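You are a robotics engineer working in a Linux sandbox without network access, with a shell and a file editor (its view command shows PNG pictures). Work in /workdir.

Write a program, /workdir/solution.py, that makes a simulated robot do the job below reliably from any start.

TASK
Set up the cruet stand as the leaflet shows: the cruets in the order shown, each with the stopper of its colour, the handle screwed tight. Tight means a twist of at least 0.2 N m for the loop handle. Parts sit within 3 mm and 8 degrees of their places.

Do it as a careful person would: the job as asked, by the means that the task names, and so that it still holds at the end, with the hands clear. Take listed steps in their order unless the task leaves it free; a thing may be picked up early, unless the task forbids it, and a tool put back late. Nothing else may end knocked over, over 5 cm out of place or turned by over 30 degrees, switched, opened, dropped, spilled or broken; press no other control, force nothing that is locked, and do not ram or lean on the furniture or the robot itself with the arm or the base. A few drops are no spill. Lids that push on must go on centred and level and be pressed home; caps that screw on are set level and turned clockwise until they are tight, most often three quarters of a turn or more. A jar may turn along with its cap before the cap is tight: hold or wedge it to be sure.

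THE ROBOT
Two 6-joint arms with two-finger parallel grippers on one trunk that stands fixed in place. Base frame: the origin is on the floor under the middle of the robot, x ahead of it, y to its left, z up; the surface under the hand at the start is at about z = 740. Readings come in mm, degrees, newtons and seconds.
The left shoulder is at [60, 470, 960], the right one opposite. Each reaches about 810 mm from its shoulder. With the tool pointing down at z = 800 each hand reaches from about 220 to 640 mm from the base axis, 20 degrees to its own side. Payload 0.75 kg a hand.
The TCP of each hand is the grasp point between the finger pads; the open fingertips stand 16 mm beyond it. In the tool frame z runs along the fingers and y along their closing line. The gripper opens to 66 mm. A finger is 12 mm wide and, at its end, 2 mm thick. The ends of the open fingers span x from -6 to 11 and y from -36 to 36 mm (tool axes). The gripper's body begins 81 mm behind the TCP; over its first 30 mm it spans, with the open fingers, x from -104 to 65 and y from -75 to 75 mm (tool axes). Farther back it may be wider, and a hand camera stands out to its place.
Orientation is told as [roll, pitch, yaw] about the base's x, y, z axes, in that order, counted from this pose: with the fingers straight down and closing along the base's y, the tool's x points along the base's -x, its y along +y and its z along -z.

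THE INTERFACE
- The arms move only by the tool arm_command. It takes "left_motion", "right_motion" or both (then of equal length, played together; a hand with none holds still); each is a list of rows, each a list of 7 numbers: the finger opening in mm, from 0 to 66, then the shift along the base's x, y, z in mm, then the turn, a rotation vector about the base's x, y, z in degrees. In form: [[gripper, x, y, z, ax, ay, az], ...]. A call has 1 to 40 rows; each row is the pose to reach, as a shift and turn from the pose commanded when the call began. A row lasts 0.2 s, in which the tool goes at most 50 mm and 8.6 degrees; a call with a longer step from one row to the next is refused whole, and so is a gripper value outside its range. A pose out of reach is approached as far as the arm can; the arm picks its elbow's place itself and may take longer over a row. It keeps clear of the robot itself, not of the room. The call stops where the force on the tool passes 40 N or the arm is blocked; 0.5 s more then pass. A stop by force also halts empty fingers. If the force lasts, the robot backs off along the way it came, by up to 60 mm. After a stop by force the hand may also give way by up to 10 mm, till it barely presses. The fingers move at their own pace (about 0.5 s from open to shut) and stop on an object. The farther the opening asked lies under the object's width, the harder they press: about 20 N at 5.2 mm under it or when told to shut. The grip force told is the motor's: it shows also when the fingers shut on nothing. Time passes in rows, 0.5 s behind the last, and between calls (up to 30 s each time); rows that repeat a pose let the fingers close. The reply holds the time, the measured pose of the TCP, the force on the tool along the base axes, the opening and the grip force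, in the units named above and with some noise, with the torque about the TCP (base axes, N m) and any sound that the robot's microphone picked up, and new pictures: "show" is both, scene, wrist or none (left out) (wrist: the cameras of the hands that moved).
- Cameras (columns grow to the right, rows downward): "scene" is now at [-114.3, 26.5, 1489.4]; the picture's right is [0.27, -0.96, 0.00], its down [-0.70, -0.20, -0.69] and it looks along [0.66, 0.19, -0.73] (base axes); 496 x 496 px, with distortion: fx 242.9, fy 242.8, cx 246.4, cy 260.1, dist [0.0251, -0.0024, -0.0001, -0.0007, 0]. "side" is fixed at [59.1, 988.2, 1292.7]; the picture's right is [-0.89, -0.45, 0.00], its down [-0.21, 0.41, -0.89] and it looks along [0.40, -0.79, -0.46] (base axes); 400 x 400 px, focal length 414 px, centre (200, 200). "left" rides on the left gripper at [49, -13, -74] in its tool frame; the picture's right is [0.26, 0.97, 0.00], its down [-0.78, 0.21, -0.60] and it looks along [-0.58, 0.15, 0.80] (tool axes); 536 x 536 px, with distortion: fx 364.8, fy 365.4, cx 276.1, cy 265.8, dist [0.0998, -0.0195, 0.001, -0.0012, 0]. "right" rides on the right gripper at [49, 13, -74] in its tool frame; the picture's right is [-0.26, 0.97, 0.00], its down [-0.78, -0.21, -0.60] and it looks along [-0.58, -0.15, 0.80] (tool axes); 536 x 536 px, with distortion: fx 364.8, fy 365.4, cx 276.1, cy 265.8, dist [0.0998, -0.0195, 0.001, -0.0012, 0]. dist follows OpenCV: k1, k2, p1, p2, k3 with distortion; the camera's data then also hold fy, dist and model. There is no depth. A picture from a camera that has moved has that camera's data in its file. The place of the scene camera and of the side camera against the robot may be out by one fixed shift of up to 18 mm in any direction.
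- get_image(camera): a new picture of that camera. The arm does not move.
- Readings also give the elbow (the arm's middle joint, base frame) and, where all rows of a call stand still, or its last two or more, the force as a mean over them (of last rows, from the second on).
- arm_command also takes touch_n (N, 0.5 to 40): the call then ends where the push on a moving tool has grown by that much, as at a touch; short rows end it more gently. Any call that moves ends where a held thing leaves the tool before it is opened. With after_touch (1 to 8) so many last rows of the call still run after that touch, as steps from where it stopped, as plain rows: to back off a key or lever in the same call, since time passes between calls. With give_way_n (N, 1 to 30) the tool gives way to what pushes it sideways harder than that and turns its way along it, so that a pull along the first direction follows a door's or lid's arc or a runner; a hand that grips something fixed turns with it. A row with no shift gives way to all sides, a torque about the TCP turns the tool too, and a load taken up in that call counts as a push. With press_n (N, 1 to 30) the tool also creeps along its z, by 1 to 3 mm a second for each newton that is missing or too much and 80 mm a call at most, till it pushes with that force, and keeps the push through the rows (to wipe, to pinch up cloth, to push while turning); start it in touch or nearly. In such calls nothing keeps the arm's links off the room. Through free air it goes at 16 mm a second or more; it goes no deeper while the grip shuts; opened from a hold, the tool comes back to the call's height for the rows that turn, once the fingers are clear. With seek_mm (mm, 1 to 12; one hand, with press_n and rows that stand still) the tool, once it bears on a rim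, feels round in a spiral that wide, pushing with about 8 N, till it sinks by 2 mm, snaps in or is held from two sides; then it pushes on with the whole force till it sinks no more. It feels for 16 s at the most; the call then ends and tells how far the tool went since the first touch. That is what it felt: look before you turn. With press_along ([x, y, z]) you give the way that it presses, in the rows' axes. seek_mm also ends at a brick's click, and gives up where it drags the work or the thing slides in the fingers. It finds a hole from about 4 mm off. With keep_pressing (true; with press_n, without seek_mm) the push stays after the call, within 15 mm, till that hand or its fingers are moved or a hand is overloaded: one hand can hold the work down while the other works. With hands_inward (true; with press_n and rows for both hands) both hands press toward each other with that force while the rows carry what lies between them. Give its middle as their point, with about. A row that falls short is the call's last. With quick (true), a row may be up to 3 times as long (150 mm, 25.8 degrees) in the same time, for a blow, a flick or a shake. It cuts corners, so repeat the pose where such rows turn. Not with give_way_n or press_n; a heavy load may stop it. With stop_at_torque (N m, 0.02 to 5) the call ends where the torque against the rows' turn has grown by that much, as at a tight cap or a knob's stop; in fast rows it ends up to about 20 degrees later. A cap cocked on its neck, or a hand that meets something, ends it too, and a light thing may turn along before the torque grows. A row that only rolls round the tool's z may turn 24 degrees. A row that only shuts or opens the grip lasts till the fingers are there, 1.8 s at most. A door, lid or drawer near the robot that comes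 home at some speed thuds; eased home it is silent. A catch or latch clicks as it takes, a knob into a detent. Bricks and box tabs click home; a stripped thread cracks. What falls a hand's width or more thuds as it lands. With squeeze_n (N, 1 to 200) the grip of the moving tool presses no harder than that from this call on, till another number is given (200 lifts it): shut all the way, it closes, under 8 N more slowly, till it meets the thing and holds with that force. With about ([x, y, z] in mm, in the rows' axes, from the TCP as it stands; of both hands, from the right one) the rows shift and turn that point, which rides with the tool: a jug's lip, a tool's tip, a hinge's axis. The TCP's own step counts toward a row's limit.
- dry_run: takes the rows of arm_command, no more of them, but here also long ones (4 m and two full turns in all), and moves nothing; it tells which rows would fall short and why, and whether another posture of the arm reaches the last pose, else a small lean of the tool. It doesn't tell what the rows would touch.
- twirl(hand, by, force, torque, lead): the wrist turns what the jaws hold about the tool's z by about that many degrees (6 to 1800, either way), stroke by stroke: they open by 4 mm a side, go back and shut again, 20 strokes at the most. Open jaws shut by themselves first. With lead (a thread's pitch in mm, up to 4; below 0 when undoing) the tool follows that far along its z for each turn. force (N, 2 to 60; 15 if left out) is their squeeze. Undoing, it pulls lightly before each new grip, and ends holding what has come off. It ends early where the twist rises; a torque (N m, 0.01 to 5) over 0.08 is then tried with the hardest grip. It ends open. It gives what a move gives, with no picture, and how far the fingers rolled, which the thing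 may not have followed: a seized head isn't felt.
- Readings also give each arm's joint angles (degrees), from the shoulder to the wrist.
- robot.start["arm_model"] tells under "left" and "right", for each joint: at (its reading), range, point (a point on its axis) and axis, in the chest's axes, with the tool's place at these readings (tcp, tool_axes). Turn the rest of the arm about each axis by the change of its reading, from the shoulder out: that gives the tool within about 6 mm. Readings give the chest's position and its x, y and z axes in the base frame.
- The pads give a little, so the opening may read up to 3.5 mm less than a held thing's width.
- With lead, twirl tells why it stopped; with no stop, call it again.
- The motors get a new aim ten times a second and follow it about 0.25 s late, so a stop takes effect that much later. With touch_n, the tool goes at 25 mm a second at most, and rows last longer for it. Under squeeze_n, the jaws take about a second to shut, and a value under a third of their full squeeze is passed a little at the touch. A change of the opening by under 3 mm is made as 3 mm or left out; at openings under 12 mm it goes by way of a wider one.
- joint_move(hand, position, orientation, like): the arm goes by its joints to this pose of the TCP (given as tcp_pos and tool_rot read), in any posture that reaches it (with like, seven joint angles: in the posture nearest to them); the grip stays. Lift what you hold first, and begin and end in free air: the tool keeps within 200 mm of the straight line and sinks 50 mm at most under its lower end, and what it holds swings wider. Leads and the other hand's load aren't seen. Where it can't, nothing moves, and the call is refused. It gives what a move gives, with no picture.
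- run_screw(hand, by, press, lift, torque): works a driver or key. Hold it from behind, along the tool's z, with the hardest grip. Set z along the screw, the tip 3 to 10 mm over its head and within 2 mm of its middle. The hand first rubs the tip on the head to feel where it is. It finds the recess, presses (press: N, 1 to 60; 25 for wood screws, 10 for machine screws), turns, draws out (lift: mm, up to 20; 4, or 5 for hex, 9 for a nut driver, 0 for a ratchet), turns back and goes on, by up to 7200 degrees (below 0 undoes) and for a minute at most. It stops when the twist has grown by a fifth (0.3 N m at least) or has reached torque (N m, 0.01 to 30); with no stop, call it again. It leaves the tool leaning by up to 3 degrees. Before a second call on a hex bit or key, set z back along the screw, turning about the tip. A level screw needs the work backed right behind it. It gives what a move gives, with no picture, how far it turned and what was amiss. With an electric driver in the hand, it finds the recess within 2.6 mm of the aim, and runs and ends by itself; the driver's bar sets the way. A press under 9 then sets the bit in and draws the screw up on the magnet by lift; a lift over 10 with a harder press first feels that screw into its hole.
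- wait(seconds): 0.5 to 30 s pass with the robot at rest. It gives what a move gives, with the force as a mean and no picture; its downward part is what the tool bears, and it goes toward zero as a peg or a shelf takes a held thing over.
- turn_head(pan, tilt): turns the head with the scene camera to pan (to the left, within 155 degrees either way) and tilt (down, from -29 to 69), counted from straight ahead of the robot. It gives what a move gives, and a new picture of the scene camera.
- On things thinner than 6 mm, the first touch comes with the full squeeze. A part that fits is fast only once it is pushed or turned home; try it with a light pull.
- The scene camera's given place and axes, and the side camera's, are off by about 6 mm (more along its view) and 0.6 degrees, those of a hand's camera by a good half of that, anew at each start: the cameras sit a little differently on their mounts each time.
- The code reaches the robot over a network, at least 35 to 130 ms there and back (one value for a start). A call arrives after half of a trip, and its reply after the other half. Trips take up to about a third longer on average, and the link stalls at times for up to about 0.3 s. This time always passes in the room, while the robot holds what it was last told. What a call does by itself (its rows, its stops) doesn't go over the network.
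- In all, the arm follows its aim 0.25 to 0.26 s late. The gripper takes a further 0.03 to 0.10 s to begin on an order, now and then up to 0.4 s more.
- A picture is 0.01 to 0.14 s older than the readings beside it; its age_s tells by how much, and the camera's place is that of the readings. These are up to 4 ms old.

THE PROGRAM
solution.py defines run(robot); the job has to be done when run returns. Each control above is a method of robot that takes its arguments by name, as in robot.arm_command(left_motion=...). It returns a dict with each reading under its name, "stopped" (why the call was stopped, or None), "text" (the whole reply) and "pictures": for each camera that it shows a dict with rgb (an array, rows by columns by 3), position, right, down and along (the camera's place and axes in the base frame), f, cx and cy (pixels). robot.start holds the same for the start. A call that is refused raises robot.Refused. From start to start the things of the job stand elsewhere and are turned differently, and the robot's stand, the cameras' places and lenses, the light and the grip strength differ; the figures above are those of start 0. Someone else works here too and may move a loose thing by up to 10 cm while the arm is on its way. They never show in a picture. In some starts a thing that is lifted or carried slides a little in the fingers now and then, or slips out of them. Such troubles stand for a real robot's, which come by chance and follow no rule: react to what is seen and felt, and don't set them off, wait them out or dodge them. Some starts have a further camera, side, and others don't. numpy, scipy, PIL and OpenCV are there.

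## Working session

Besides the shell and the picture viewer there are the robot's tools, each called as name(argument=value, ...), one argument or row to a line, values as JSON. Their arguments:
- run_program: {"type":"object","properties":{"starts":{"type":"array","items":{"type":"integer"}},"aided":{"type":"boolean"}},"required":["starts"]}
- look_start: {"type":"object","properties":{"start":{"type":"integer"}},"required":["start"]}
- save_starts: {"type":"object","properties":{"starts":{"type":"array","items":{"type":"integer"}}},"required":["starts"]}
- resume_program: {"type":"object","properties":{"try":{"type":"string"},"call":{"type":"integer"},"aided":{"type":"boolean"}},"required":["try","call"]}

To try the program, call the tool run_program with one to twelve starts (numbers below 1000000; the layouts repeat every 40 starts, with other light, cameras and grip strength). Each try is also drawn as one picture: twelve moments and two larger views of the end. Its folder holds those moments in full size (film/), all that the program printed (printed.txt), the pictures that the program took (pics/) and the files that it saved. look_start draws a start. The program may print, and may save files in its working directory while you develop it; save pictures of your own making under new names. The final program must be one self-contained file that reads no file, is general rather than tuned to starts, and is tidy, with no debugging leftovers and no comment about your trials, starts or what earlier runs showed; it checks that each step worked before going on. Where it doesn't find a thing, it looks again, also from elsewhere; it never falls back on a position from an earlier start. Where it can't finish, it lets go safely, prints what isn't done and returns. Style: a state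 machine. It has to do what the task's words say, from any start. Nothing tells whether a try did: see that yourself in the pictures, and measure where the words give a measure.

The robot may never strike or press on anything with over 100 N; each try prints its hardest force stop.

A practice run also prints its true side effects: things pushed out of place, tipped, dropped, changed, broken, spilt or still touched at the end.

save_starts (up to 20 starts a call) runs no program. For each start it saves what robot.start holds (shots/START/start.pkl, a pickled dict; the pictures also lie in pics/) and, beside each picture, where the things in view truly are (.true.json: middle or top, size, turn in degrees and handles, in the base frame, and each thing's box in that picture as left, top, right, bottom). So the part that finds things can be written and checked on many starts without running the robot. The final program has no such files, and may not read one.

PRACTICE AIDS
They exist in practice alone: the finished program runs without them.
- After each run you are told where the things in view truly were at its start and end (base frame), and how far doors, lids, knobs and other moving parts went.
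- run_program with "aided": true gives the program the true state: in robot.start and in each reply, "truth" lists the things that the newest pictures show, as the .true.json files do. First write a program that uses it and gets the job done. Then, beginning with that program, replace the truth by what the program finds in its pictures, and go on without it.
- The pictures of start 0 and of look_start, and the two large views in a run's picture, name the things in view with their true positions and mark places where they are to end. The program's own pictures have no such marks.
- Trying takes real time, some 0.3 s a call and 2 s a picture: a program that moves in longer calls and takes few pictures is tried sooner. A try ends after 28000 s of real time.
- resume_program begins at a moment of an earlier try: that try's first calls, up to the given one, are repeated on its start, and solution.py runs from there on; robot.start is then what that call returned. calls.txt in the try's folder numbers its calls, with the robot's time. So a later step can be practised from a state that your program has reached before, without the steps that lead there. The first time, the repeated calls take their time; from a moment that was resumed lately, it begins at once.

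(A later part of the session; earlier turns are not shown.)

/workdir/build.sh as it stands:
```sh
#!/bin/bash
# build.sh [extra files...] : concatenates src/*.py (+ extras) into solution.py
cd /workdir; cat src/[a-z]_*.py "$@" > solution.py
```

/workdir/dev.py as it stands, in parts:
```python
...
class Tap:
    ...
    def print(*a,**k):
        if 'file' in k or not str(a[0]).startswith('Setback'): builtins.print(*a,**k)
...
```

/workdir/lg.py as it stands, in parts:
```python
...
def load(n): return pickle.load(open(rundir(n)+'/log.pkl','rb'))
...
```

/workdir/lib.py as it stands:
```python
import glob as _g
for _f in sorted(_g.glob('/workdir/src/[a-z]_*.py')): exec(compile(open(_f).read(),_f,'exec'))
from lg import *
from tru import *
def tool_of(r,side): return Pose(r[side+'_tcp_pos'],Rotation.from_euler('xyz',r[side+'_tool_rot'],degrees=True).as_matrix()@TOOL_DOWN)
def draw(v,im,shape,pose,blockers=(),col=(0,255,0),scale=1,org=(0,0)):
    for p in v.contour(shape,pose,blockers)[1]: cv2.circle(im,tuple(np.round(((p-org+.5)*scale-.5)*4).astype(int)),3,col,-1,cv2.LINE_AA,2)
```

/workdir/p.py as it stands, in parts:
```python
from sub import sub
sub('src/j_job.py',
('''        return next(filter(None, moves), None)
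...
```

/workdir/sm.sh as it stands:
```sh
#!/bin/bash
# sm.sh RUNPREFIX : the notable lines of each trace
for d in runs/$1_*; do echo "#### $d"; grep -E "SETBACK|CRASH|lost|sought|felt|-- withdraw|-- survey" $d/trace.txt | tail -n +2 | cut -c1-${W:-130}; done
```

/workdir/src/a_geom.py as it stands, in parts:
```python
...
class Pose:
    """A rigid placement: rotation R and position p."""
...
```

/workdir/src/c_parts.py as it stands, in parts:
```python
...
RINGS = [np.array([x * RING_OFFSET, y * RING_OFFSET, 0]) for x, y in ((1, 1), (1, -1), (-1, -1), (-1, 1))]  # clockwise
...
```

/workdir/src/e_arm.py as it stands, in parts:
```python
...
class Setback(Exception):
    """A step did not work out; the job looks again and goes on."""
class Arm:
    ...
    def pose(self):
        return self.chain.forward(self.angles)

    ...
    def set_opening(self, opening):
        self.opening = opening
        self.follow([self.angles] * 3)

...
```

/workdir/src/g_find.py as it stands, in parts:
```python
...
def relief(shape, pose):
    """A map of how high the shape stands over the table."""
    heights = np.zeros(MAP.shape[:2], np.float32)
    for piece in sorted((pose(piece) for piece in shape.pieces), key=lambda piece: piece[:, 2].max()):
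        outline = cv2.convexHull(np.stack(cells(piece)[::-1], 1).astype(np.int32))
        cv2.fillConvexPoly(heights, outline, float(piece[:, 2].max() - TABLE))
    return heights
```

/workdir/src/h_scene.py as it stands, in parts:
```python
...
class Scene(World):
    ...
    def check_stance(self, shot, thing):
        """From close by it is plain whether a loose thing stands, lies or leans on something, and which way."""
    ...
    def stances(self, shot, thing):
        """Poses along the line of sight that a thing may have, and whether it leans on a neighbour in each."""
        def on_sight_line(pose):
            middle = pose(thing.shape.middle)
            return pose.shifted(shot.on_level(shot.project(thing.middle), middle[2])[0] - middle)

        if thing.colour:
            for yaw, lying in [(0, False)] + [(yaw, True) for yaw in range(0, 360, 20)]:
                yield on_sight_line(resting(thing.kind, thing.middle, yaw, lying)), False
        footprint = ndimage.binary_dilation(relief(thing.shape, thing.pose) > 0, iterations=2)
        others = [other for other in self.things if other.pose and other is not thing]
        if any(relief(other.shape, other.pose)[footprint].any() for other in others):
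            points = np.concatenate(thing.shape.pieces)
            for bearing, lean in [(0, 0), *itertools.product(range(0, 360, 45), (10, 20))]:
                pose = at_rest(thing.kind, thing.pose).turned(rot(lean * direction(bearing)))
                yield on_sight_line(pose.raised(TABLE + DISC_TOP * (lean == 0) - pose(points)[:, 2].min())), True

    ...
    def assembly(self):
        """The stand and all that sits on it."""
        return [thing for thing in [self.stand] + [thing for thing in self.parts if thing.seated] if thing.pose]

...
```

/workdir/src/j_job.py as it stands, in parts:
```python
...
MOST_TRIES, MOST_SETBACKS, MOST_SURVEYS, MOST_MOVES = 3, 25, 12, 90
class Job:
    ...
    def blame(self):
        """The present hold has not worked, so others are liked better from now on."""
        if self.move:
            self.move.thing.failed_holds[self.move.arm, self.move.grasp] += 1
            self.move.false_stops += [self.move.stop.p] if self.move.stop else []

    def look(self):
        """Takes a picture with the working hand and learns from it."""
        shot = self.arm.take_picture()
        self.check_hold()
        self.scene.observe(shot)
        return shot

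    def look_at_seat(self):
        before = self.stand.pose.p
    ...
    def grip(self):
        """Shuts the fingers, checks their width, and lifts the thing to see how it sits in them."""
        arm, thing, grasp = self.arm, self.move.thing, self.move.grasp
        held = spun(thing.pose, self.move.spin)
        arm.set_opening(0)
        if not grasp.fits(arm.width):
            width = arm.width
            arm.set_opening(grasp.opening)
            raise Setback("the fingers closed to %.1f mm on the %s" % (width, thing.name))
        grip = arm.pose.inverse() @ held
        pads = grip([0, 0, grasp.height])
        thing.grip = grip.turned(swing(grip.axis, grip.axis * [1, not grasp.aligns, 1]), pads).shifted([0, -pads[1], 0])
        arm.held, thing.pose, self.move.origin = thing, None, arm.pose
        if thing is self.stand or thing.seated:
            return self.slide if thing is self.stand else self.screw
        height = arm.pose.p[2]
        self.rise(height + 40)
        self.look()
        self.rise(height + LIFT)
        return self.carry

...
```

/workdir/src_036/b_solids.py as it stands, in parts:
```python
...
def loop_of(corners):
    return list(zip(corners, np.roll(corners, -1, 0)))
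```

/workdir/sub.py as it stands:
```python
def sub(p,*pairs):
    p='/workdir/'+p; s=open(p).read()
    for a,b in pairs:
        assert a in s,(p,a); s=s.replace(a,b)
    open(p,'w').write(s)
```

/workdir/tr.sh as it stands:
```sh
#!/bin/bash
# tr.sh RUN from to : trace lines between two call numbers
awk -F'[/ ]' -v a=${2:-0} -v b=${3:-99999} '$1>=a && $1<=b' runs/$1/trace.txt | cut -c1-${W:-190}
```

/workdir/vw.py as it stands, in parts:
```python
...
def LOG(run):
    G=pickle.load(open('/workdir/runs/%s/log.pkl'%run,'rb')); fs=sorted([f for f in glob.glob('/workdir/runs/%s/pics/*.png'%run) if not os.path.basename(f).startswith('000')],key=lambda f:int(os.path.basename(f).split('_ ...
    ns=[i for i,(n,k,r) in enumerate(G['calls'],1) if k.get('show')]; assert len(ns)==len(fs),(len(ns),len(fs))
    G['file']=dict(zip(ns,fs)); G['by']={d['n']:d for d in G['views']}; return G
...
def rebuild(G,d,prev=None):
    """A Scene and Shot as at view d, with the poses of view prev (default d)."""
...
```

run_program(
  starts=[80,81,82,83,84,85,86,87,88,89,90,92],
  aided=true,
)

```text
start 80: the program ran to its end; ended at 870 s after 479 calls; force stops 0; side effects: none; picture: runs/037_start80/film.png
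truly, at the start (base frame, mm): cruet stand middle [309.0, 272.0, 778.0], turned 158.0 degrees; ring frame middle [420.0, 485.0, 751.0], turned 85.0 degrees; pink cruet middle [403.0, -87.0, 785.0], turned 58.0 degrees; pink stopper middle [275.0, 104.0, 759.0], turned -178.0 degrees; green cruet middle [471.0, -196.0, 785.0], turned 62.0 degrees; green stopper middle [307.0, -162.0, 759.0], turned 56.0 degrees; yellow cruet middle [519.0, -19.0, 785.0], turned -21.0 degrees; yellow stopper middle [473.0, 162.0, 759.0], turned -74.0 degrees; blue cruet middle [397.0, 17.0, 785.0], turned -131.0 degrees; blue stopper middle [521.0, 57.0, 759.0], turned 54.0 degrees; loop handle middle [377.0, 88.0, 749.0], turned 31.0 degrees; drilled stopper block middle [295.0, -25.0, 752.0], turned -90.0 degrees; large tree tier middle [400.0, -340.0, 770.0], turned -79.0 degrees; candelabra leaflet middle [676.0, 1.0, 873.0], turned 90.0 degrees
truly, at the end (base frame, mm): cruet stand middle [308.0, 272.0, 778.0], turned 157.0 degrees; ring frame middle [308.0, 272.0, 793.0], turned 71.0 degrees; pink cruet middle [288.0, 315.0, 801.0], turned 27.0 degrees; pink stopper middle [288.0, 314.0, 851.0], turned -178.0 degrees; green cruet middle [266.0, 252.0, 801.0], turned -88.0 degrees; green stopper middle [267.0, 252.0, 851.0], turned 25.0 degrees; yellow cruet middle [328.0, 230.0, 801.0], turned -81.0 degrees; yellow stopper middle [328.0, 230.0, 851.0], turned -178.0 degrees; blue cruet middle [351.0, 293.0, 801.0], turned -40.0 degrees; blue stopper middle [351.0, 292.0, 851.0], turned -35.0 degrees; loop handle middle [308.0, 272.0, 855.0], turned 29.0 degrees; medium tree tier middle [310.0, -500.0, 769.0], turned -79.0 degrees; large tree tier middle [400.0, -340.0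, 770.0], turned -79.0 degrees; pointed tree top middle [460.0, -500.0, 771.0], turned -79.0 degrees; cruet leaflet middle [674.0, 429.0, 873.0], turned -90.0 degrees; tree leaflet middle [674.0, -431.0, 873.0], turned -90.0 degrees
The cruet stand is set up.
calls 479 pics 116 clock 870 real 910 moves 14 surveys 1

start 81: the program ran to its end; ended at 1092 s after 611 calls; force stops 0; side effects: none; picture: runs/037_start81/film.png
truly, at the start (base frame, mm): cruet stand middle [568.0, 199.0, 778.0], turned 105.0 degrees; ring frame middle [553.0, 413.0, 751.0], turned -153.0 degrees; pink cruet middle [415.0, -117.0, 785.0], turned -141.0 degrees; pink stopper middle [429.0, 179.0, 759.0], turned 169.0 degrees; green cruet middle [658.0, -130.0, 785.0], turned 109.0 degrees; green stopper middle [405.0, 92.0, 759.0], turned -111.0 degrees; yellow cruet middle [398.0, -206.0, 785.0], turned 20.0 degrees; yellow stopper middle [608.0, -201.0, 759.0], turned -135.0 degrees; blue cruet middle [571.0, 53.0, 785.0], turned 170.0 degrees; blue stopper middle [554.0, -150.0, 750.0], turned -91.0 degrees; loop handle middle [386.0, 323.0, 749.0], turned 15.0 degrees; drilled stopper block middle [502.0, -73.0, 752.0], turned -89.0 degrees; large tree tier middle [550.0, -390.0, 770.0], turned -79.0 degrees
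truly, at the end (base frame, mm): cruet stand middle [535.0, 226.0, 778.0], turned 105.0 degrees; ring frame middle [534.0, 226.0, 793.0], turned -76.0 degrees; pink cruet middle [494.0, 250.0, 801.0], turned -39.0 degrees; pink stopper middle [495.0, 250.0, 851.0], turned 93.0 degrees; green cruet middle [509.0, 186.0, 801.0], turned 124.0 degrees; green stopper middle [509.0, 186.0, 851.0], turned -157.0 degrees; yellow cruet middle [574.0, 202.0, 801.0], turned 21.0 degrees; yellow stopper middle [574.0, 202.0, 851.0], turned -166.0 degrees; blue cruet middle [559.0, 266.0, 801.0], turned -85.0 degrees; blue stopper middle [558.0, 266.0, 851.0], turned -180.0 degrees; loop handle middle [535.0, 226.0, 855.0], turned -171.0 degrees; medium tree tier middle [460.0, -550.0, 769.0], turned -79.0 degrees; large tree tier middle [550.0, -390.0, 770.0], turned -79.0 degrees; pointed tree top middle [610.0, -550.0, 771.0], turned -79.0 degrees
The cruet stand is set up.
calls 611 pics 140 clock 1092 real 1034 moves 19 surveys 1

start 82: the program ran to its end; ended at 978 s after 541 calls; force stops 0; side effects: none; picture: runs/037_start82/film.png
truly, at the start (base frame, mm): cruet stand middle [397.0, 223.0, 778.0], turned 166.0 degrees; ring frame middle [383.0, 454.0, 751.0], turned -137.0 degrees; pink cruet middle [506.0, -142.0, 785.0], turned -34.0 degrees; pink stopper middle [428.0, -27.0, 759.0], turned 104.0 degrees; green cruet middle [432.0, 78.0, 785.0], turned -22.0 degrees; green stopper middle [292.0, -51.0, 759.0], turned -141.0 degrees; yellow cruet middle [546.0, 38.0, 785.0], turned 92.0 degrees; yellow stopper middle [566.0, 134.0, 759.0], turned -177.0 degrees; blue cruet middle [414.0, -219.0, 785.0], turned 157.0 degrees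; blue stopper middle [567.0, -102.0, 759.0], turned 133.0 degrees; loop handle middle [337.0, 66.0, 749.0], turned 103.0 degrees; drilled stopper block middle [345.0, -75.0, 752.0], turned -90.0 degrees; large tree tier middle [450.0, -390.0, 770.0], turned -79.0 degrees; cruet leaflet middle [724.0, 379.0, 873.0], turned -90.0 degrees; candelabra leaflet middle [726.0, -49.0, 873.0], turned 90.0 degrees
truly, at the end (base frame, mm): cruet stand middle [398.0, 223.0, 778.0], turned 166.0 degrees; ring frame middle [398.0, 223.0, 793.0], turned -105.0 degrees; pink cruet middle [374.0, 264.0, 801.0], turned 74.0 degrees; pink stopper middle [375.0, 264.0, 851.0], turned 179.0 degrees; green cruet middle [357.0, 200.0, 801.0], turned 10.0 degrees; green stopper middle [357.0, 199.0, 851.0], turned -140.0 degrees; yellow cruet middle [421.0, 183.0, 801.0], turned 9.0 degrees; yellow stopper middle [421.0, 183.0, 851.0], turned 75.0 degrees; blue cruet middle [438.0, 247.0, 801.0], turned -38.0 degrees; blue stopper middle [438.0, 247.0, 851.0], turned -92.0 degrees; loop handle middle [398.0, 223.0, 855.0], turned -149.0 degrees; large tree tier middle [450.0, -390.0, 770.0], turned -79.0 degrees; medium tree tier middle [360.0, -550.0, 769.0], turned -79.0 degrees; pointed tree top middle [510.0, -550.0, 771.0], turned -79.0 degrees; tree leaflet middle [724.0, -481.0, 873.0], turned -90.0 degrees; cruet leaflet middle [724.0, 379.0, 873.0], turned -90.0 degrees
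The cruet stand is set up.
calls 541 pics 131 clock 978 real 1004 moves 17 surveys 1

start 83: the program ran to its end; ended at 1235 s after 719 calls; force stops 0; side effects: none; picture: runs/037_start83/film.png
truly, at the start (base frame, mm): cruet stand middle [509.0, 10.0, 778.0], turned 84.0 degrees; ring frame middle [495.0, 201.0, 751.0], turned 141.0 degrees; pink cruet middle [567.0, -271.0, 785.0], turned -89.0 degrees; pink stopper middle [355.0, -41.0, 759.0], turned -75.0 degrees; green cruet middle [566.0, -150.0, 785.0], turned 41.0 degrees; green stopper middle [498.0, -266.0, 759.0], turned -26.0 degrees; yellow cruet middle [553.0, -365.0, 785.0], turned -33.0 degrees; yellow stopper middle [288.0, -326.0, 759.0], turned 53.0 degrees; blue cruet middle [443.0, -334.0, 785.0], turned 13.0 degrees; blue stopper middle [289.0, -278.0, 759.0], turned 116.0 degrees; loop handle middle [345.0, 255.0, 749.0], turned 163.0 degrees; drilled stopper block middle [345.0, -225.0, 752.0], turned -90.0 degrees; large tree tier middle [450.0, -540.0, 770.0], turned -79.0 degrees; candelabra leaflet middle [726.0, -199.0, 873.0], turned 90.0 degrees
truly, at the end (base frame, mm): cruet stand middle [382.0, 83.0, 778.0], turned 87.0 degrees; ring frame middle [382.0, 83.0, 793.0], turned 87.0 degrees; pink cruet middle [350.0, 117.0, 801.0], turned 5.0 degrees; pink stopper middle [350.0, 118.0, 851.0], turned -137.0 degrees; green cruet middle [348.0, 51.0, 801.0], turned 46.0 degrees; green stopper middle [347.0, 52.0, 851.0], turned -48.0 degrees; yellow cruet middle [414.0, 48.0, 801.0], turned 107.0 degrees; yellow stopper middle [414.0, 48.0, 851.0], turned -69.0 degrees; blue cruet middle [416.0, 115.0, 801.0], turned 156.0 degrees; blue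 stopper middle [416.0, 115.0, 851.0], turned -122.0 degrees; loop handle middle [382.0, 83.0, 855.0], turned -179.0 degrees; large tree tier middle [450.0, -540.0, 770.0], turned -79.0 degrees; drilled stopper block middle [345.0, -225.0, 752.0], turned -90.0 degrees; medium tree tier middle [360.0, -700.0, 769.0], turned -79.0 degrees; pointed tree top middle [510.0, -700.0, 771.0], turned -79.0 degrees; tree leaflet middle [723.0, -631.0, 873.0], turned -90.0 degrees
The cruet stand is set up.
calls 719 pics 167 clock 1235 real 1070 moves 26 surveys 2

start 84: the program ran to its end; ended at 1043 s after 580 calls; force stops 0; side effects: none; picture: runs/037_start84/film.png
truly, at the start (base frame, mm): cruet stand middle [471.0, 93.0, 778.0], turned -76.0 degrees; ring frame middle [496.0, 320.0, 751.0], turned 62.0 degrees; pink cruet middle [413.0, -124.0, 785.0], turned -57.0 degrees; pink stopper middle [285.0, -288.0, 750.0], turned -81.0 degrees; green cruet middle [333.0, 62.0, 785.0], turned -120.0 degrees; green stopper middle [497.0, -57.0, 759.0], turned 73.0 degrees; yellow cruet middle [468.0, -196.0, 785.0], turned -86.0 degrees; yellow stopper middle [282.0, -171.0, 759.0], turned 86.0 degrees; blue cruet middle [319.0, 140.0, 785.0], turned -22.0 degrees; blue stopper middle [424.0, -348.0, 759.0], turned -6.0 degrees; loop handle middle [339.0, 251.0, 749.0], turned 121.0 degrees; drilled stopper block middle [345.0, -175.0, 752.0], turned -90.0 degrees; cruet leaflet middle [727.0, 281.0, 873.0], turned -91.0 degrees; candelabra leaflet middle [726.0, -149.0, 873.0], turned 90.0 degrees
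truly, at the end (base frame, mm): cruet stand middle [441.0, 126.0, 778.0], turned -76.0 degrees; ring frame middle [441.0, 126.0, 793.0], turned -79.0 degrees; pink cruet middle [402.0, 152.0, 801.0], turned 20.0 degrees; pink stopper middle [402.0, 151.0, 851.0], turned 27.0 degrees; green cruet middle [415.0, 88.0, 801.0], turned -111.0 degrees; green stopper middle [415.0, 88.0, 851.0], turned 13.0 degrees; yellow cruet middle [480.0, 101.0, 801.0], turned -119.0 degrees; yellow stopper middle [479.0, 101.0, 851.0], turned 71.0 degrees; blue cruet middle [466.0, 165.0, 801.0], turned -52.0 degrees; blue stopper middle [466.0, 165.0, 851.0], turned -139.0 degrees; loop handle middle [441.0, 126.0, 855.0], turned -174.0 degrees; large tree tier middle [450.0, -490.0, 770.0], turned -79.0 degrees; medium tree tier middle [360.0, -650.0, 769.0], turned -79.0 degrees; pointed tree top middle [510.0, -650.0, 771.0], turned -79.0 degrees; drilled stopper block middle [345.0, -175.0, 752.0], turned -90.0 degrees; tree leaflet middle [723.0, -581.0, 873.0], turned -90.0 degrees
The cruet stand is set up.
calls 580 pics 130 clock 1043 real 967 moves 17 surveys 1

start 85: the program ran to its end; ended at 1100 s after 615 calls; force stops 0; side effects: none; picture: runs/037_start85/film.png
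truly, at the start (base frame, mm): cruet stand middle [523.0, -42.0, 778.0], turned 6.0 degrees; ring frame middle [532.0, 121.0, 751.0], turned -179.0 degrees; pink cruet middle [454.0, -206.0, 785.0], turned 93.0 degrees; pink stopper middle [288.0, 1.0, 759.0], turned 164.0 degrees; green cruet middle [416.0, -287.0, 785.0], turned -116.0 degrees; green stopper middle [400.0, -57.0, 759.0], turned 11.0 degrees; yellow cruet middle [580.0, -164.0, 785.0], turned -93.0 degrees; yellow stopper middle [478.0, -275.0, 759.0], turned 36.0 degrees; blue cruet middle [394.0, 87.0, 785.0], turned -59.0 degrees; blue stopper middle [350.0, 15.0, 759.0], turned 154.0 degrees; loop handle middle [460.0, 270.0, 749.0], turned -120.0 degrees; drilled stopper block middle [345.0, -225.0, 752.0], turned -90.0 degrees; large tree tier middle [450.0, -540.0, 770.0], turned -79.0 degrees; candelabra leaflet middle [726.0, -199.0, 873.0], turned 90.0 degrees
truly, at the end (base frame, mm): cruet stand middle [499.0, 133.0, 778.0], turned 2.0 degrees; ring frame middle [499.0, 133.0, 793.0], turned 92.0 degrees; pink cruet middle [465.0, 165.0, 801.0], turned 47.0 degrees; pink stopper middle [465.0, 165.0, 851.0], turned -105.0 degrees; green cruet middle [467.0, 99.0, 801.0], turned -163.0 degrees; green stopper middle [468.0, 100.0, 851.0], turned 101.0 degrees; yellow cruet middle [533.0, 101.0, 801.0], turned 8.0 degrees; yellow stopper middle [533.0, 101.0, 851.0], turned -38.0 degrees; blue cruet middle [531.0, 168.0, 801.0], turned 14.0 degrees; blue stopper middle [531.0, 168.0, 851.0], turned 137.0 degrees; loop handle middle [499.0, 133.0, 855.0], turned 176.0 degrees; large tree tier middle [450.0, -540.0, 770.0], turned -79.0 degrees; drilled stopper block middle [345.0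, -225.0, 752.0], turned -90.0 degrees; medium tree tier middle [360.0, -700.0, 769.0], turned -79.0 degrees; pointed tree top middle [510.0, -700.0, 771.0], turned -79.0 degrees; cruet leaflet middle [724.0, 229.0, 873.0], turned -90.0 degrees
The cruet stand is set up.
calls 615 pics 143 clock 1100 real 1033 moves 19 surveys 1

start 86: the program ran to its end; ended at 1170 s after 655 calls; force stops 0; side effects: none; picture: runs/037_start86/film.png
truly, at the start (base frame, mm): cruet stand middle [416.0, 114.0, 778.0], turned -92.0 degrees; ring frame middle [408.0, 378.0, 751.0], turned -78.0 degrees; pink cruet middle [546.0, -180.0, 785.0], turned 58.0 degrees; pink stopper middle [266.0, -42.0, 759.0], turned 104.0 degrees; green cruet middle [550.0, 140.0, 785.0], turned -32.0 degrees; green stopper middle [487.0, -291.0, 759.0], turned 64.0 degrees; yellow cruet middle [294.0, -159.0, 785.0], turned 70.0 degrees; yellow stopper middle [300.0, 16.0, 759.0], turned -79.0 degrees; blue cruet middle [300.0, 118.0, 785.0], turned -78.0 degrees; blue stopper middle [349.0, -25.0, 750.0], turned 2.0 degrees; loop handle middle [535.0, -28.0, 749.0], turned -118.0 degrees; drilled stopper block middle [364.0, -152.0, 752.0], turned -88.0 degrees; candelabra leaflet middle [726.0, -99.0, 873.0], turned 90.0 degrees; large tree tier middle [450.0, -440.0, 770.0], turned -79.0 degrees
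truly, at the end (base frame, mm): cruet stand middle [416.0, 114.0, 778.0], turned -92.0 degrees; ring frame middle [416.0, 114.0, 793.0], turned 89.0 degrees; pink cruet middle [383.0, 148.0, 801.0], turned 68.0 degrees; pink stopper middle [383.0, 147.0, 851.0], turned 119.0 degrees; green cruet middle [383.0, 82.0, 801.0], turned 12.0 degrees; green stopper middle [383.0, 81.0, 851.0], turned 167.0 degrees; yellow cruet middle [448.0, 81.0, 801.0], turned 53.0 degrees; yellow stopper middle [448.0, 81.0, 851.0], turned -77.0 degrees; blue cruet middle [449.0, 147.0, 801.0], turned -30.0 degrees; blue stopper middle [449.0, 146.0, 851.0], turned 150.0 degrees; loop handle middle [416.0, 114.0, 855.0], turned 169.0 degrees; large tree tier middle [450.0, -440.0, 770.0], turned -79.0 degrees; medium tree tier middle [360.0, -600.0, 769.0], turned -79.0 degrees; pointed tree top middle [510.0, -600.0, 771.0], turned -79.0 degrees; drilled stopper block middle [364.0, -152.0, 752.0], turned -88.0 degrees; tree leaflet middle [723.0, -531.0, 873.0], turned -90.0 degrees
The cruet stand is set up.
calls 655 pics 150 clock 1170 real 1109 moves 19 surveys 1

start 87: the program ran to its end; ended at 1113 s after 607 calls; force stops 0; side effects: none; picture: runs/037_start87/film.png
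truly, at the start (base frame, mm): cruet stand middle [554.0, 195.0, 778.0], turned -81.0 degrees; ring frame middle [436.0, 415.0, 751.0], turned 168.0 degrees; pink cruet middle [309.0, 80.0, 785.0], turned -28.0 degrees; pink stopper middle [336.0, -110.0, 759.0], turned -45.0 degrees; green cruet middle [487.0, -131.0, 785.0], turned 29.0 degrees; green stopper middle [342.0, -265.0, 759.0], turned 78.0 degrees; yellow cruet middle [602.0, -68.0, 785.0], turned -53.0 degrees; yellow stopper middle [389.0, 135.0, 759.0], turned 83.0 degrees; blue cruet middle [519.0, -221.0, 785.0], turned -111.0 degrees; blue stopper middle [527.0, 35.0, 759.0], turned 89.0 degrees; loop handle middle [604.0, 34.0, 749.0], turned 11.0 degrees; drilled stopper block middle [395.0, -75.0, 752.0], turned -90.0 degrees; large tree tier middle [500.0, -390.0, 770.0], turned -79.0 degrees
truly, at the end (base frame, mm): cruet stand middle [503.0, 225.0, 778.0], turned -82.0 degrees; ring frame middle [503.0, 225.0, 793.0], turned -173.0 degrees; pink cruet middle [465.0, 254.0, 801.0], turned -2.0 degrees; pink stopper middle [466.0, 253.0, 851.0], turned -105.0 degrees; green cruet middle [474.0, 188.0, 801.0], turned 41.0 degrees; green stopper middle [474.0, 188.0, 851.0], turned -162.0 degrees; yellow cruet middle [539.0, 196.0, 801.0], turned 51.0 degrees; yellow stopper middle [539.0, 196.0, 851.0], turned 24.0 degrees; blue cruet middle [531.0, 262.0, 801.0], turned -96.0 degrees; blue stopper middle [531.0, 262.0, 851.0], turned 163.0 degrees; loop handle middle [503.0, 225.0, 855.0], turned 5.0 degrees; medium tree tier middle [410.0, -550.0, 769.0], turned -79.0 degrees; large tree tier middle [500.0, -390.0, 770.0], turned -79.0 degrees; pointed tree top middle [560.0, -550.0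, 771.0], turned -79.0 degrees
The cruet stand is set up.
calls 607 pics 146 clock 1113 real 1087 moves 19 surveys 1

start 88: the program ran to its end; ended at 935 s after 539 calls; force stops 0; side effects: none; picture: runs/037_start88/film.png
truly, at the start (base frame, mm): cruet stand middle [491.0, 215.0, 778.0], turned 167.0 degrees; ring frame middle [458.0, 402.0, 751.0], turned 145.0 degrees; pink cruet middle [544.0, 56.0, 785.0], turned 164.0 degrees; pink stopper middle [487.0, -19.0, 759.0], turned -121.0 degrees; green cruet middle [434.0, 62.0, 785.0], turned -52.0 degrees; green stopper middle [511.0, -73.0, 759.0], turned 126.0 degrees; yellow cruet middle [286.0, 32.0, 785.0], turned 91.0 degrees; yellow stopper middle [353.0, 85.0, 759.0], turned 112.0 degrees; blue cruet middle [438.0, -124.0, 785.0], turned 66.0 degrees; blue stopper middle [456.0, -188.0, 759.0], turned 42.0 degrees; loop handle middle [328.0, 242.0, 749.0], turned 66.0 degrees; drilled stopper block middle [345.0, -75.0, 752.0], turned -90.0 degrees; cruet leaflet middle [724.0, 379.0, 873.0], turned -90.0 degrees; candelabra leaflet middle [726.0, -49.0, 873.0], turned 90.0 degrees; large tree tier middle [450.0, -390.0, 770.0], turned -79.0 degrees
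truly, at the end (base frame, mm): cruet stand middle [490.0, 216.0, 778.0], turned 167.0 degrees; ring frame middle [490.0, 216.0, 793.0], turned 78.0 degrees; pink cruet middle [465.0, 256.0, 801.0], turned 134.0 degrees; pink stopper middle [464.0, 256.0, 851.0], turned -152.0 degrees; green cruet middle [451.0, 191.0, 801.0], turned -39.0 degrees; green stopper middle [451.0, 191.0, 851.0], turned -160.0 degrees; yellow cruet middle [515.0, 176.0, 801.0], turned 128.0 degrees; yellow stopper middle [515.0, 177.0, 851.0], turned -170.0 degrees; blue cruet middle [530.0, 241.0, 801.0], turned 20.0 degrees; blue stopper middle [530.0, 242.0, 851.0], turned 134.0 degrees; loop handle middle [490.0, 216.0, 855.0], turned -164.0 degrees; large tree tier middle [450.0, -390.0, 770.0], turned -79.0 degrees; medium tree tier middle [360.0, -550.0, 769.0], turned -79.0 degrees; pointed tree top middle [510.0, -550.0, 771.0], turned -79.0 degrees; tree leaflet middle [724.0, -481.0, 873.0], turned -90.0 degrees; cruet leaflet middle [724.0, 379.0, 873.0], turned -90.0 degrees
The cruet stand is set up.
calls 539 pics 120 clock 935 real 926 moves 15 surveys 1

start 89: the program ran to its end; ended at 1207 s after 648 calls; force stops 0; side effects: none; picture: runs/037_start89/film.png
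truly, at the start (base frame, mm): cruet stand middle [508.0, 29.0, 778.0], turned -89.0 degrees; ring frame middle [528.0, 262.0, 751.0], turned 117.0 degrees; pink cruet middle [368.0, -26.0, 785.0], turned 136.0 degrees; pink stopper middle [456.0, -351.0, 759.0], turned -19.0 degrees; green cruet middle [493.0, -244.0, 785.0], turned 82.0 degrees; green stopper middle [457.0, -172.0, 759.0], turned -180.0 degrees; yellow cruet middle [478.0, -108.0, 785.0], turned 124.0 degrees; yellow stopper middle [361.0, 75.0, 759.0], turned 98.0 degrees; blue cruet middle [550.0, -156.0, 785.0], turned -35.0 degrees; blue stopper middle [513.0, -361.0, 759.0], turned 163.0 degrees; loop handle middle [388.0, 181.0, 749.0], turned -172.0 degrees; drilled stopper block middle [395.0, -175.0, 752.0], turned -90.0 degrees
truly, at the end (base frame, mm): cruet stand middle [510.0, 184.0, 778.0], turned -87.0 degrees; ring frame middle [510.0, 184.0, 793.0], turned 91.0 degrees; pink cruet middle [476.0, 217.0, 801.0], turned 126.0 degrees; pink stopper middle [477.0, 217.0, 851.0], turned 85.0 degrees; green cruet middle [478.0, 150.0, 801.0], turned 50.0 degrees; green stopper middle [478.0, 150.0, 851.0], turned -90.0 degrees; yellow cruet middle [544.0, 152.0, 801.0], turned -160.0 degrees; yellow stopper middle [544.0, 152.0, 851.0], turned 157.0 degrees; blue cruet middle [543.0, 218.0, 801.0], turned 40.0 degrees; blue stopper middle [543.0, 218.0, 851.0], turned 148.0 degrees; loop handle middle [510.0, 184.0, 855.0], turned -163.0 degrees; large tree tier middle [500.0, -490.0, 770.0], turned -79.0 degrees; medium tree tier middle [410.0, -650.0, 769.0], turned -79.0 degrees; drilled stopper block middle [395.0, -175.0, 752.0], turned -90.0 degrees; pointed tree top middle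 [560.0, -650.0, 771.0], turned -79.0 degrees
The cruet stand is set up.
calls 648 pics 149 clock 1207 real 1145 moves 20 surveys 1

start 90: the program ran to its end; ended at 1028 s after 606 calls; force stops 0; side effects: none; picture: runs/037_start90/film.png
truly, at the start (base frame, mm): cruet stand middle [477.0, 71.0, 778.0], turned -3.0 degrees; ring frame middle [403.0, 296.0, 751.0], turned -60.0 degrees; pink cruet middle [321.0, 65.0, 785.0], turned 75.0 degrees; pink stopper middle [478.0, -170.0, 759.0], turned 86.0 degrees; green cruet middle [546.0, 247.0, 785.0], turned 114.0 degrees; green stopper middle [470.0, -40.0, 759.0], turned 141.0 degrees; yellow cruet middle [341.0, -302.0, 785.0], turned -5.0 degrees; yellow stopper middle [430.0, -195.0, 759.0], turned 78.0 degrees; blue cruet middle [535.0, -50.0, 785.0], turned 114.0 degrees; blue stopper middle [554.0, -157.0, 759.0], turned -127.0 degrees; loop handle middle [293.0, 269.0, 749.0], turned -153.0 degrees; drilled stopper block middle [345.0, -125.0, 752.0], turned -90.0 degrees
truly, at the end (base frame, mm): cruet stand middle [438.0, 116.0, 778.0], turned -3.0 degrees; ring frame middle [437.0, 116.0, 793.0], turned -3.0 degrees; pink cruet middle [407.0, 151.0, 801.0], turned 91.0 degrees; pink stopper middle [406.0, 151.0, 851.0], turned 117.0 degrees; green cruet middle [403.0, 85.0, 801.0], turned 84.0 degrees; green stopper middle [403.0, 86.0, 851.0], turned 165.0 degrees; yellow cruet middle [468.0, 81.0, 801.0], turned -46.0 degrees; yellow stopper middle [468.0, 81.0, 851.0], turned 33.0 degrees; blue cruet middle [472.0, 147.0, 801.0], turned 68.0 degrees; blue stopper middle [472.0, 148.0, 851.0], turned -144.0 degrees; loop handle middle [438.0, 116.0, 855.0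], turned -174.0 degrees; large tree tier middle [450.0, -440.0, 770.0], turned -79.0 degrees; medium tree tier middle [360.0, -600.0, 769.0], turned -79.0 degrees; pointed tree top middle [510.0, -600.0, 771.0], turned -79.0 degrees; cruet leaflet middle [712.0, 333.0, 873.0], turned -90.0 degrees; drilled stopper block middle [345.0, -125.0, 752.0], turned -90.0 degrees
The cruet stand is set up.
calls 606 pics 136 clock 1028 real 1030 moves 18 surveys 1

start 92: the program ran to its end; ended at 1027 s after 600 calls; force stops 0; side effects: none; picture: runs/037_start92/film.png
truly, at the start (base frame, mm): cruet stand middle [496.0, 236.0, 778.0], turned 36.0 degrees; ring frame middle [507.0, 446.0, 751.0], turned 168.0 degrees; pink cruet middle [320.0, -248.0, 785.0], turned 18.0 degrees; pink stopper middle [354.0, 198.0, 759.0], turned 27.0 degrees; green cruet middle [580.0, -224.0, 785.0], turned 93.0 degrees; green stopper middle [442.0, 5.0, 759.0], turned -172.0 degrees; yellow cruet middle [472.0, 71.0, 785.0], turned 94.0 degrees; yellow stopper middle [292.0, 66.0, 759.0], turned 103.0 degrees; blue cruet middle [498.0, -65.0, 785.0], turned 48.0 degrees; blue stopper middle [439.0, -199.0, 759.0], turned -116.0 degrees; loop handle middle [350.0, 411.0, 749.0], turned 87.0 degrees; drilled stopper block middle [345.0, -75.0, 752.0], turned -90.0 degrees; large tree tier middle [450.0, -390.0, 770.0], turned -79.0 degrees
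truly, at the end (base frame, mm): cruet stand middle [496.0, 236.0, 778.0], turned 36.0 degrees; ring frame middle [496.0, 236.0, 793.0], turned 123.0 degrees; pink cruet middle [450.0, 245.0, 801.0], turned -53.0 degrees; pink stopper middle [450.0, 245.0, 851.0], turned -19.0 degrees; green cruet middle [487.0, 190.0, 801.0], turned 169.0 degrees; green stopper middle [486.0, 190.0, 851.0], turned -174.0 degrees; yellow cruet middle [541.0, 227.0, 801.0], turned 111.0 degrees; yellow stopper middle [541.0, 228.0, 851.0], turned -152.0 degrees; blue cruet middle [505.0, 281.0, 801.0], turned 127.0 degrees; blue stopper middle [505.0, 281.0, 851.0], turned 27.0 degrees; loop handle middle [496.0, 236.0, 855.0], turned -165.0 degrees; large tree tier middle [450.0, -390.0, 770.0], turned -79.0 degrees; medium tree tier middle [360.0, -550.0, 769.0], turned -79.0 degrees; pointed tree top middle [510.0, -550.0, 771.0], turned -79.0 degrees; cruet leaflet middle [724.0, 379.0, 873.0], turned -90.0 degrees; tree leaflet middle [724.0, -481.0, 873.0], turned -90.0 degrees
The cruet stand is set up.
calls 600 pics 143 clock 1027 real 1019 moves 18 surveys 2
```

```bash
cd /workdir; ./sm.sh 037 | cut -c1-110; cat > moved.py <<'E'
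import pickle,glob,sys
for f in sorted(glob.glob('runs/%s_start*/log.pkl'%sys.argv[1])):
    L=pickle.load(open(f,'rb')); first={}; last={}
    for n,k,r in L['calls']:
        for t in r.get('truth',[]):
            if 'leaflet' in t['name'] or 'block' in t['name'] or 'tree' in t['name']: first.setdefault(t['name'],t); last[t['name']]=t
    m=[(n,first[n]['centre'],last[n]['centre'],first[n]['yaw'],last[n]['yaw']) for n in first if first[n]['centre']!=last[n]['centre'] or first[n]['yaw']!=last[n]['yaw']]
    snd=[(i,r['text'].split('sound')[1][:60]) for i,(n,k,r) in enumerate(L['calls'],1) if 'sound' in r['text']]
    if m or snd: print(f[5:16],m,snd)
E
python3 moved.py 037 | cut -c1-300
```

```text
#### runs/037_start80
#### runs/037_start81
113/30 -- withdraw T[571, 53] y170 t0 z740
#### runs/037_start82
39/17    sought frame
39/17    sought frame
39/17 -- withdraw T[436, 372] y-136 t0 z740
#### runs/037_start83
71/22 !! SETBACK the fingers closed to 0.0 mm on the frame
85/26 !! SETBACK the fingers closed to 0.0 mm on the frame
107/30 !! SETBACK the fingers closed to 0.0 mm on the frame
125/34 !! SETBACK the fingers closed to 0.0 mm on the frame
139/38 !! SETBACK the fingers closed to 0.0 mm on the frame
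154/42 !! SETBACK the fingers closed to 0.0 mm on the frame
176/46 !! SETBACK the fingers closed to 0.0 mm on the frame
190/50 !! SETBACK the fingers closed to 0.0 mm on the frame
213/54 !! SETBACK the fingers closed to 0.0 mm on the frame
236/58 !! SETBACK the fingers closed to 0.0 mm on the frame
245/61    lost frame
245/61 -- withdraw T[440, 234] y140 t0 z740
246/61 -- survey 
#### runs/037_start84
432/98 -- withdraw T[319, -21] y-66 t0 z740
#### runs/037_start85
#### runs/037_start86
456/109 !! SETBACK the green stopper did not go home
#### runs/037_start87
#### runs/037_start88
209/56 -- withdraw T[438, -124] y66 t0 z740
#### runs/037_start89
#### runs/037_start90
254/62 -- withdraw T[470, -40] y141 t0 z740
#### runs/037_start92
80/26 !! SETBACK the left arm was stopped: stopped in row 4 (left hand): the held thing
85/27 -- survey 
```

```bash
cd /workdir && W=150 ./tr.sh 037_start83 40 90; python3 vw.py 037_start83 52 76 460
```

```text
49/15    after T[384, 82] y89 t0 z740 [384.9  78.4 780. ] False stand T[384, 82] y89 t0 z740 ([385.   78.4 740. ] 0.03)
50/15 -- study_post 
60/19 == MOVE frame left 15 0 cost 3.50 from [496.4 197.4 750. ]  to None None T[495, 201] y141 t0 z740
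64/21    missed frame
69/22 -- grip T[440, 234] y140 t0 z740
69/22    grip frame [-0.1  0.3  0.1]
71/22 !! SETBACK the fingers closed to 0.0 mm on the frame
71/22 -- recover T[440, 234] y140 t0 z740
76/23 == MOVE frame left 0 270 cost 3.94 from [493.3 189.7 750. ]  to None None T[440, 234] y140 t0 z740
83/26 -- grip T[440, 234] y140 t0 z740
83/26    grip frame [-0.2 -0.   0. ]
85/26 !! SETBACK the fingers closed to 0.0 mm on the frame
85/26 -- recover T[440, 234] y140 t0 z740
90/27 == MOVE frame left 25 0 cost 4.63 from [492.8 189.4 750. ]  to None None T[440, 234] y140 t0 z740
```

View /workdir/v/a.jpg

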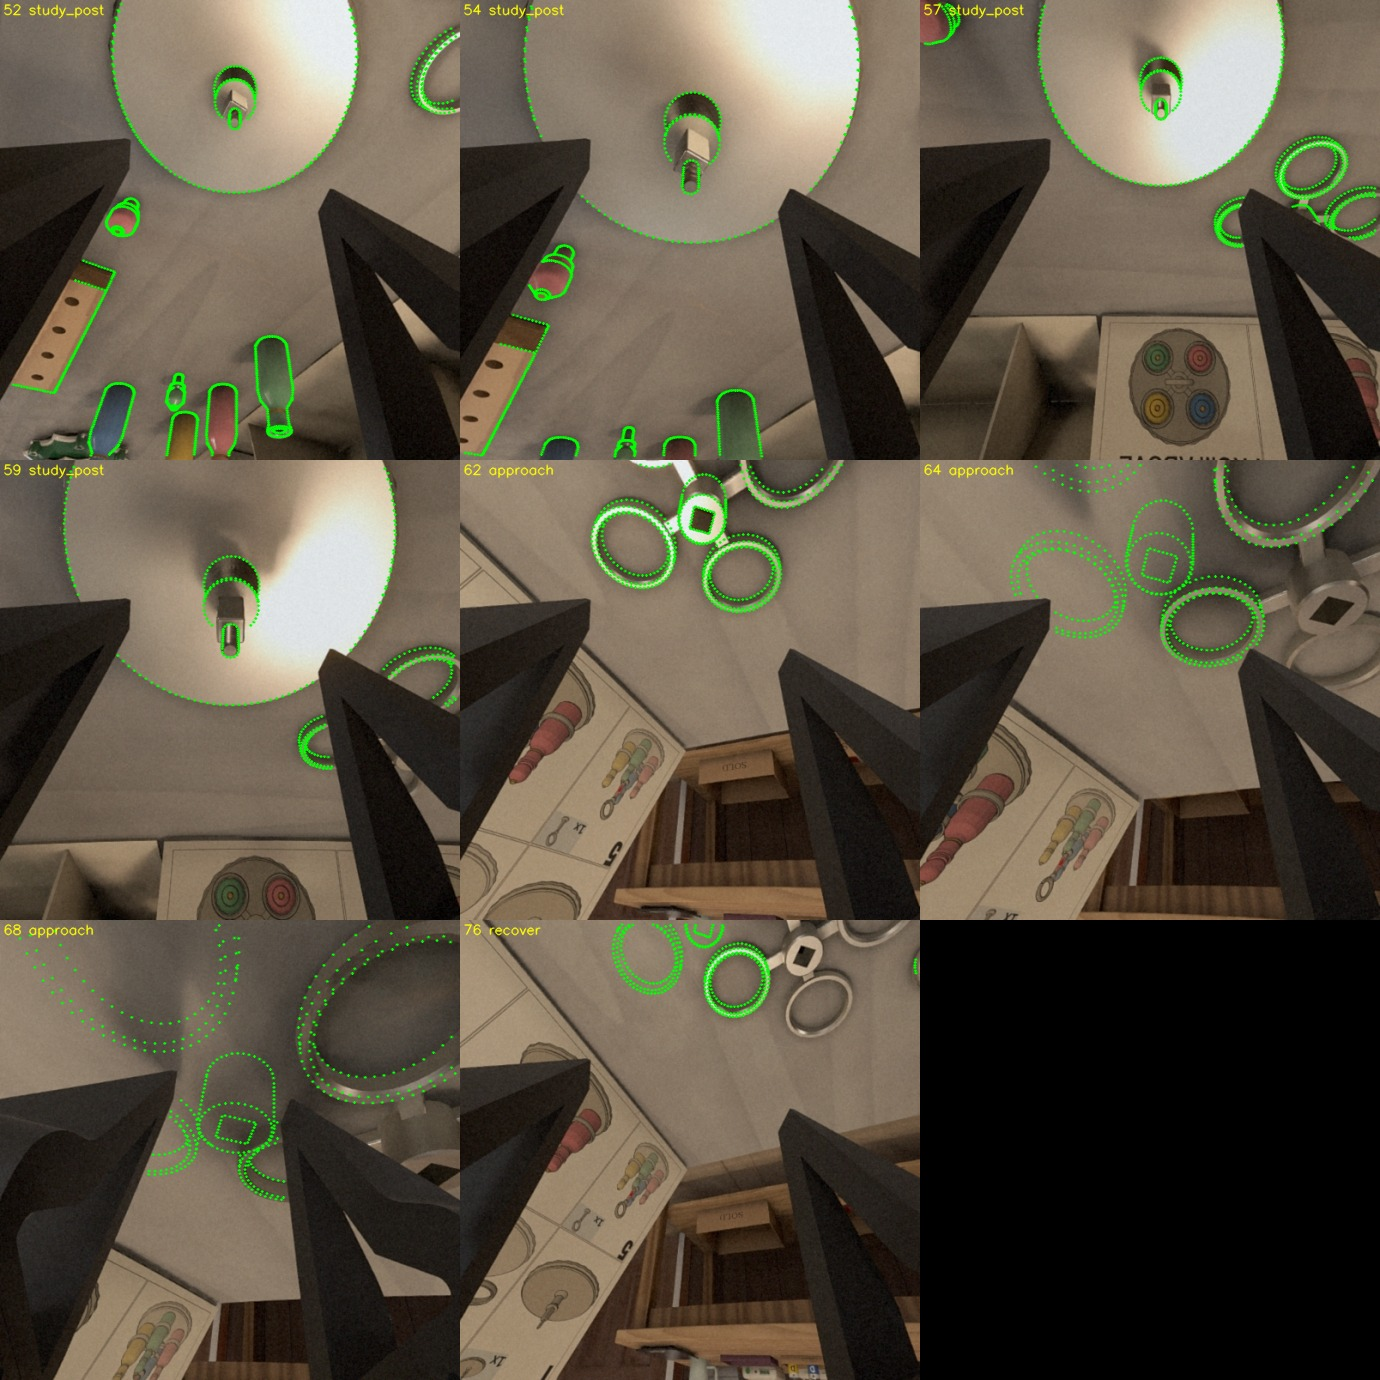

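```bash
cd /workdir && python3 - <<'E'
from sub import sub
sub('src/h_scene.py',
('''        """Poses along the line of sight that a thing may have, and whether it leans on a neighbour in each."""''',
'''        """Other poses in which a thing would look much the same, and whether it leans on a neighbour in each."""'''),
('''        footprint = ndimage.binary_dilation(relief(thing.shape, thing.pose) > 0, iterations=2)
''','''        if thing.kind == "frame":
            for ring, neighbour in loop_of(RINGS):
                yield thing.pose @ Pose(neighbour - ring), False
        footprint = ndimage.binary_dilation(relief(thing.shape, thing.pose) > 0, iterations=2)
'''))
sub('src/j_job.py',
('''        """The present hold has not worked, so others are liked better from now on."""
        if self.move:
            self.move.thing.failed_holds[self.move.arm, self.move.grasp] += 1
            self.move.false_stops += [self.move.stop.p] if self.move.stop else []
''','''        """The present hold has not worked, so others are liked better from now on."""
        if self.move:
            move, thing = self.move, self.move.thing
            thing.failed_holds[move.arm, move.grasp] += 1
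            move.false_stops += [move.stop.p] if move.stop else []
            if thing.failed_holds.total() % MOST_TRIES == 0:
                self.forget(thing)

    def forget(self, thing):
        """A loose thing may not be where it seemed to be, so the next survey has to find it anew."""
        if thing not in self.scene.assembly():
            thing.pose = None
'''),
('''            arm.set_opening(grasp.opening)
            raise Setback("the fingers closed''','''            arm.set_opening(grasp.opening)
            if width < grasp.width / 2:
                self.forget(thing)
            raise Setback("the fingers closed'''))
E
cat > t54.py <<'E'
from vw import *
G=LOG('037_start83')
for n in(62,64,68,76):
    sc,shot,things=rebuild(G,G['by'][n]); t=things['frame']; a=t.pose.p; sc.check_stance(shot,t); print(n,a.round(),t.pose.p.round(),shot.verdicts.get(t))
E
python3 t54.py; python3 --version; W=130 ./tr.sh 037_start82 36 42
```

```text
62 [496. 198. 740.] [496. 198. 740.] None
64 [493. 190. 740.] [442. 231. 740.] True
68 [493. 190. 740.] [493. 190. 740.] None
76 [493. 190. 740.] [441. 232. 740.] True
Python 3.13.15
39/17    missed frame
39/17    missed frame
39/17    find frame ([438.7 369.1 740. ] False)
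39/17    sought frame
39/17    find frame ([438.7 369.2 740. ] False)
39/17    sought frame
39/17 -- withdraw T[436, 372] y-136 t0 z740
40/17 == MOVE frame left 15 180 cost 4.31 from [438.7 369.2 750. ]  to None None T[436, 372] y-136 t0 z740
```

```bash
cd /workdir && ./build.sh && awk 'length>120' solution.py | wc -l && wc -l solution.py && (python3 mock2.py "[4,5]" 0 2>&1 | grep -v -i gimbal | tail -20)
```

```text
0
2188 solution.py
4 420 15 0 ['The cruet stand is set up.']
5 514 19 0 ['The cruet stand is set up.']
```

```bash
cd /workdir && cat build.sh && ls && ls src
```

```text
#!/bin/bash
# build.sh [extra files...] : concatenates src/*.py (+ extras) into solution.py
cd /workdir; cat src/[a-z]_*.py "$@" > solution.py
base0.py
build.sh
bundle.py
cam0.py
cl.py
dev.py
eps.pkl
exp1.py
exp2.py
exp3.py
exp4.py
exp5.py
exp6.py
exp7.py
exp8.py
exp9.py
exp_base.py
exp_motion.py
fin.py
fr.py
fr2.py
fr3.py
fr4.py
kin0.py
lg.py
lib.py
mock.py
mock2.py
mont.py
moved.py
o1.txt
o2.txt
ortho.py
p.py
pics
plot.py
runs
shapefit.py
shapes0.py
shapes1.py
shots
slips.py
sm.sh
solution.py
src
src_033
src_036
st.pkl
start0
sub.py
sv.py
t1.py
t10.py
t11.py
t12.py
t13.py
t14.py
t15.py
t16.py
t17.py
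t18.py
t19.py
t2.py
t20.py
t21.py
t22.py
t23.py
t24.py
t25.py
t26.py
t27.py
t28.py
t29.py
t3.py
t30.py
t31.py
t32.py
t33.py
t34.py
t35.py
t36.py
t37.py
t38.py
t39.py
t4.py
t40.py
t41.py
t42.py
t43.py
t44.py
t45.py
t45_033_start0.pkl
t45_033_start13.pkl
t46.py
t47.py
t47_033_start0.pkl
t47_033_start13.pkl
t48.py
t49.py
t5.py
t50.py
t51.pkl
t51.py
t51_a.pkl
t51_b.pkl
t52.py
t53.py
t54.py
t6.py
t7.py
t8.py
t9.py
tr.sh
tru.py
v
view0.py
vw.py
a_geom.py
b_solids.py
c_parts.py
d_view.py
e_arm.py
f_world.py
g_find.py
h_scene.py
i_plan.py
j_job.py
```

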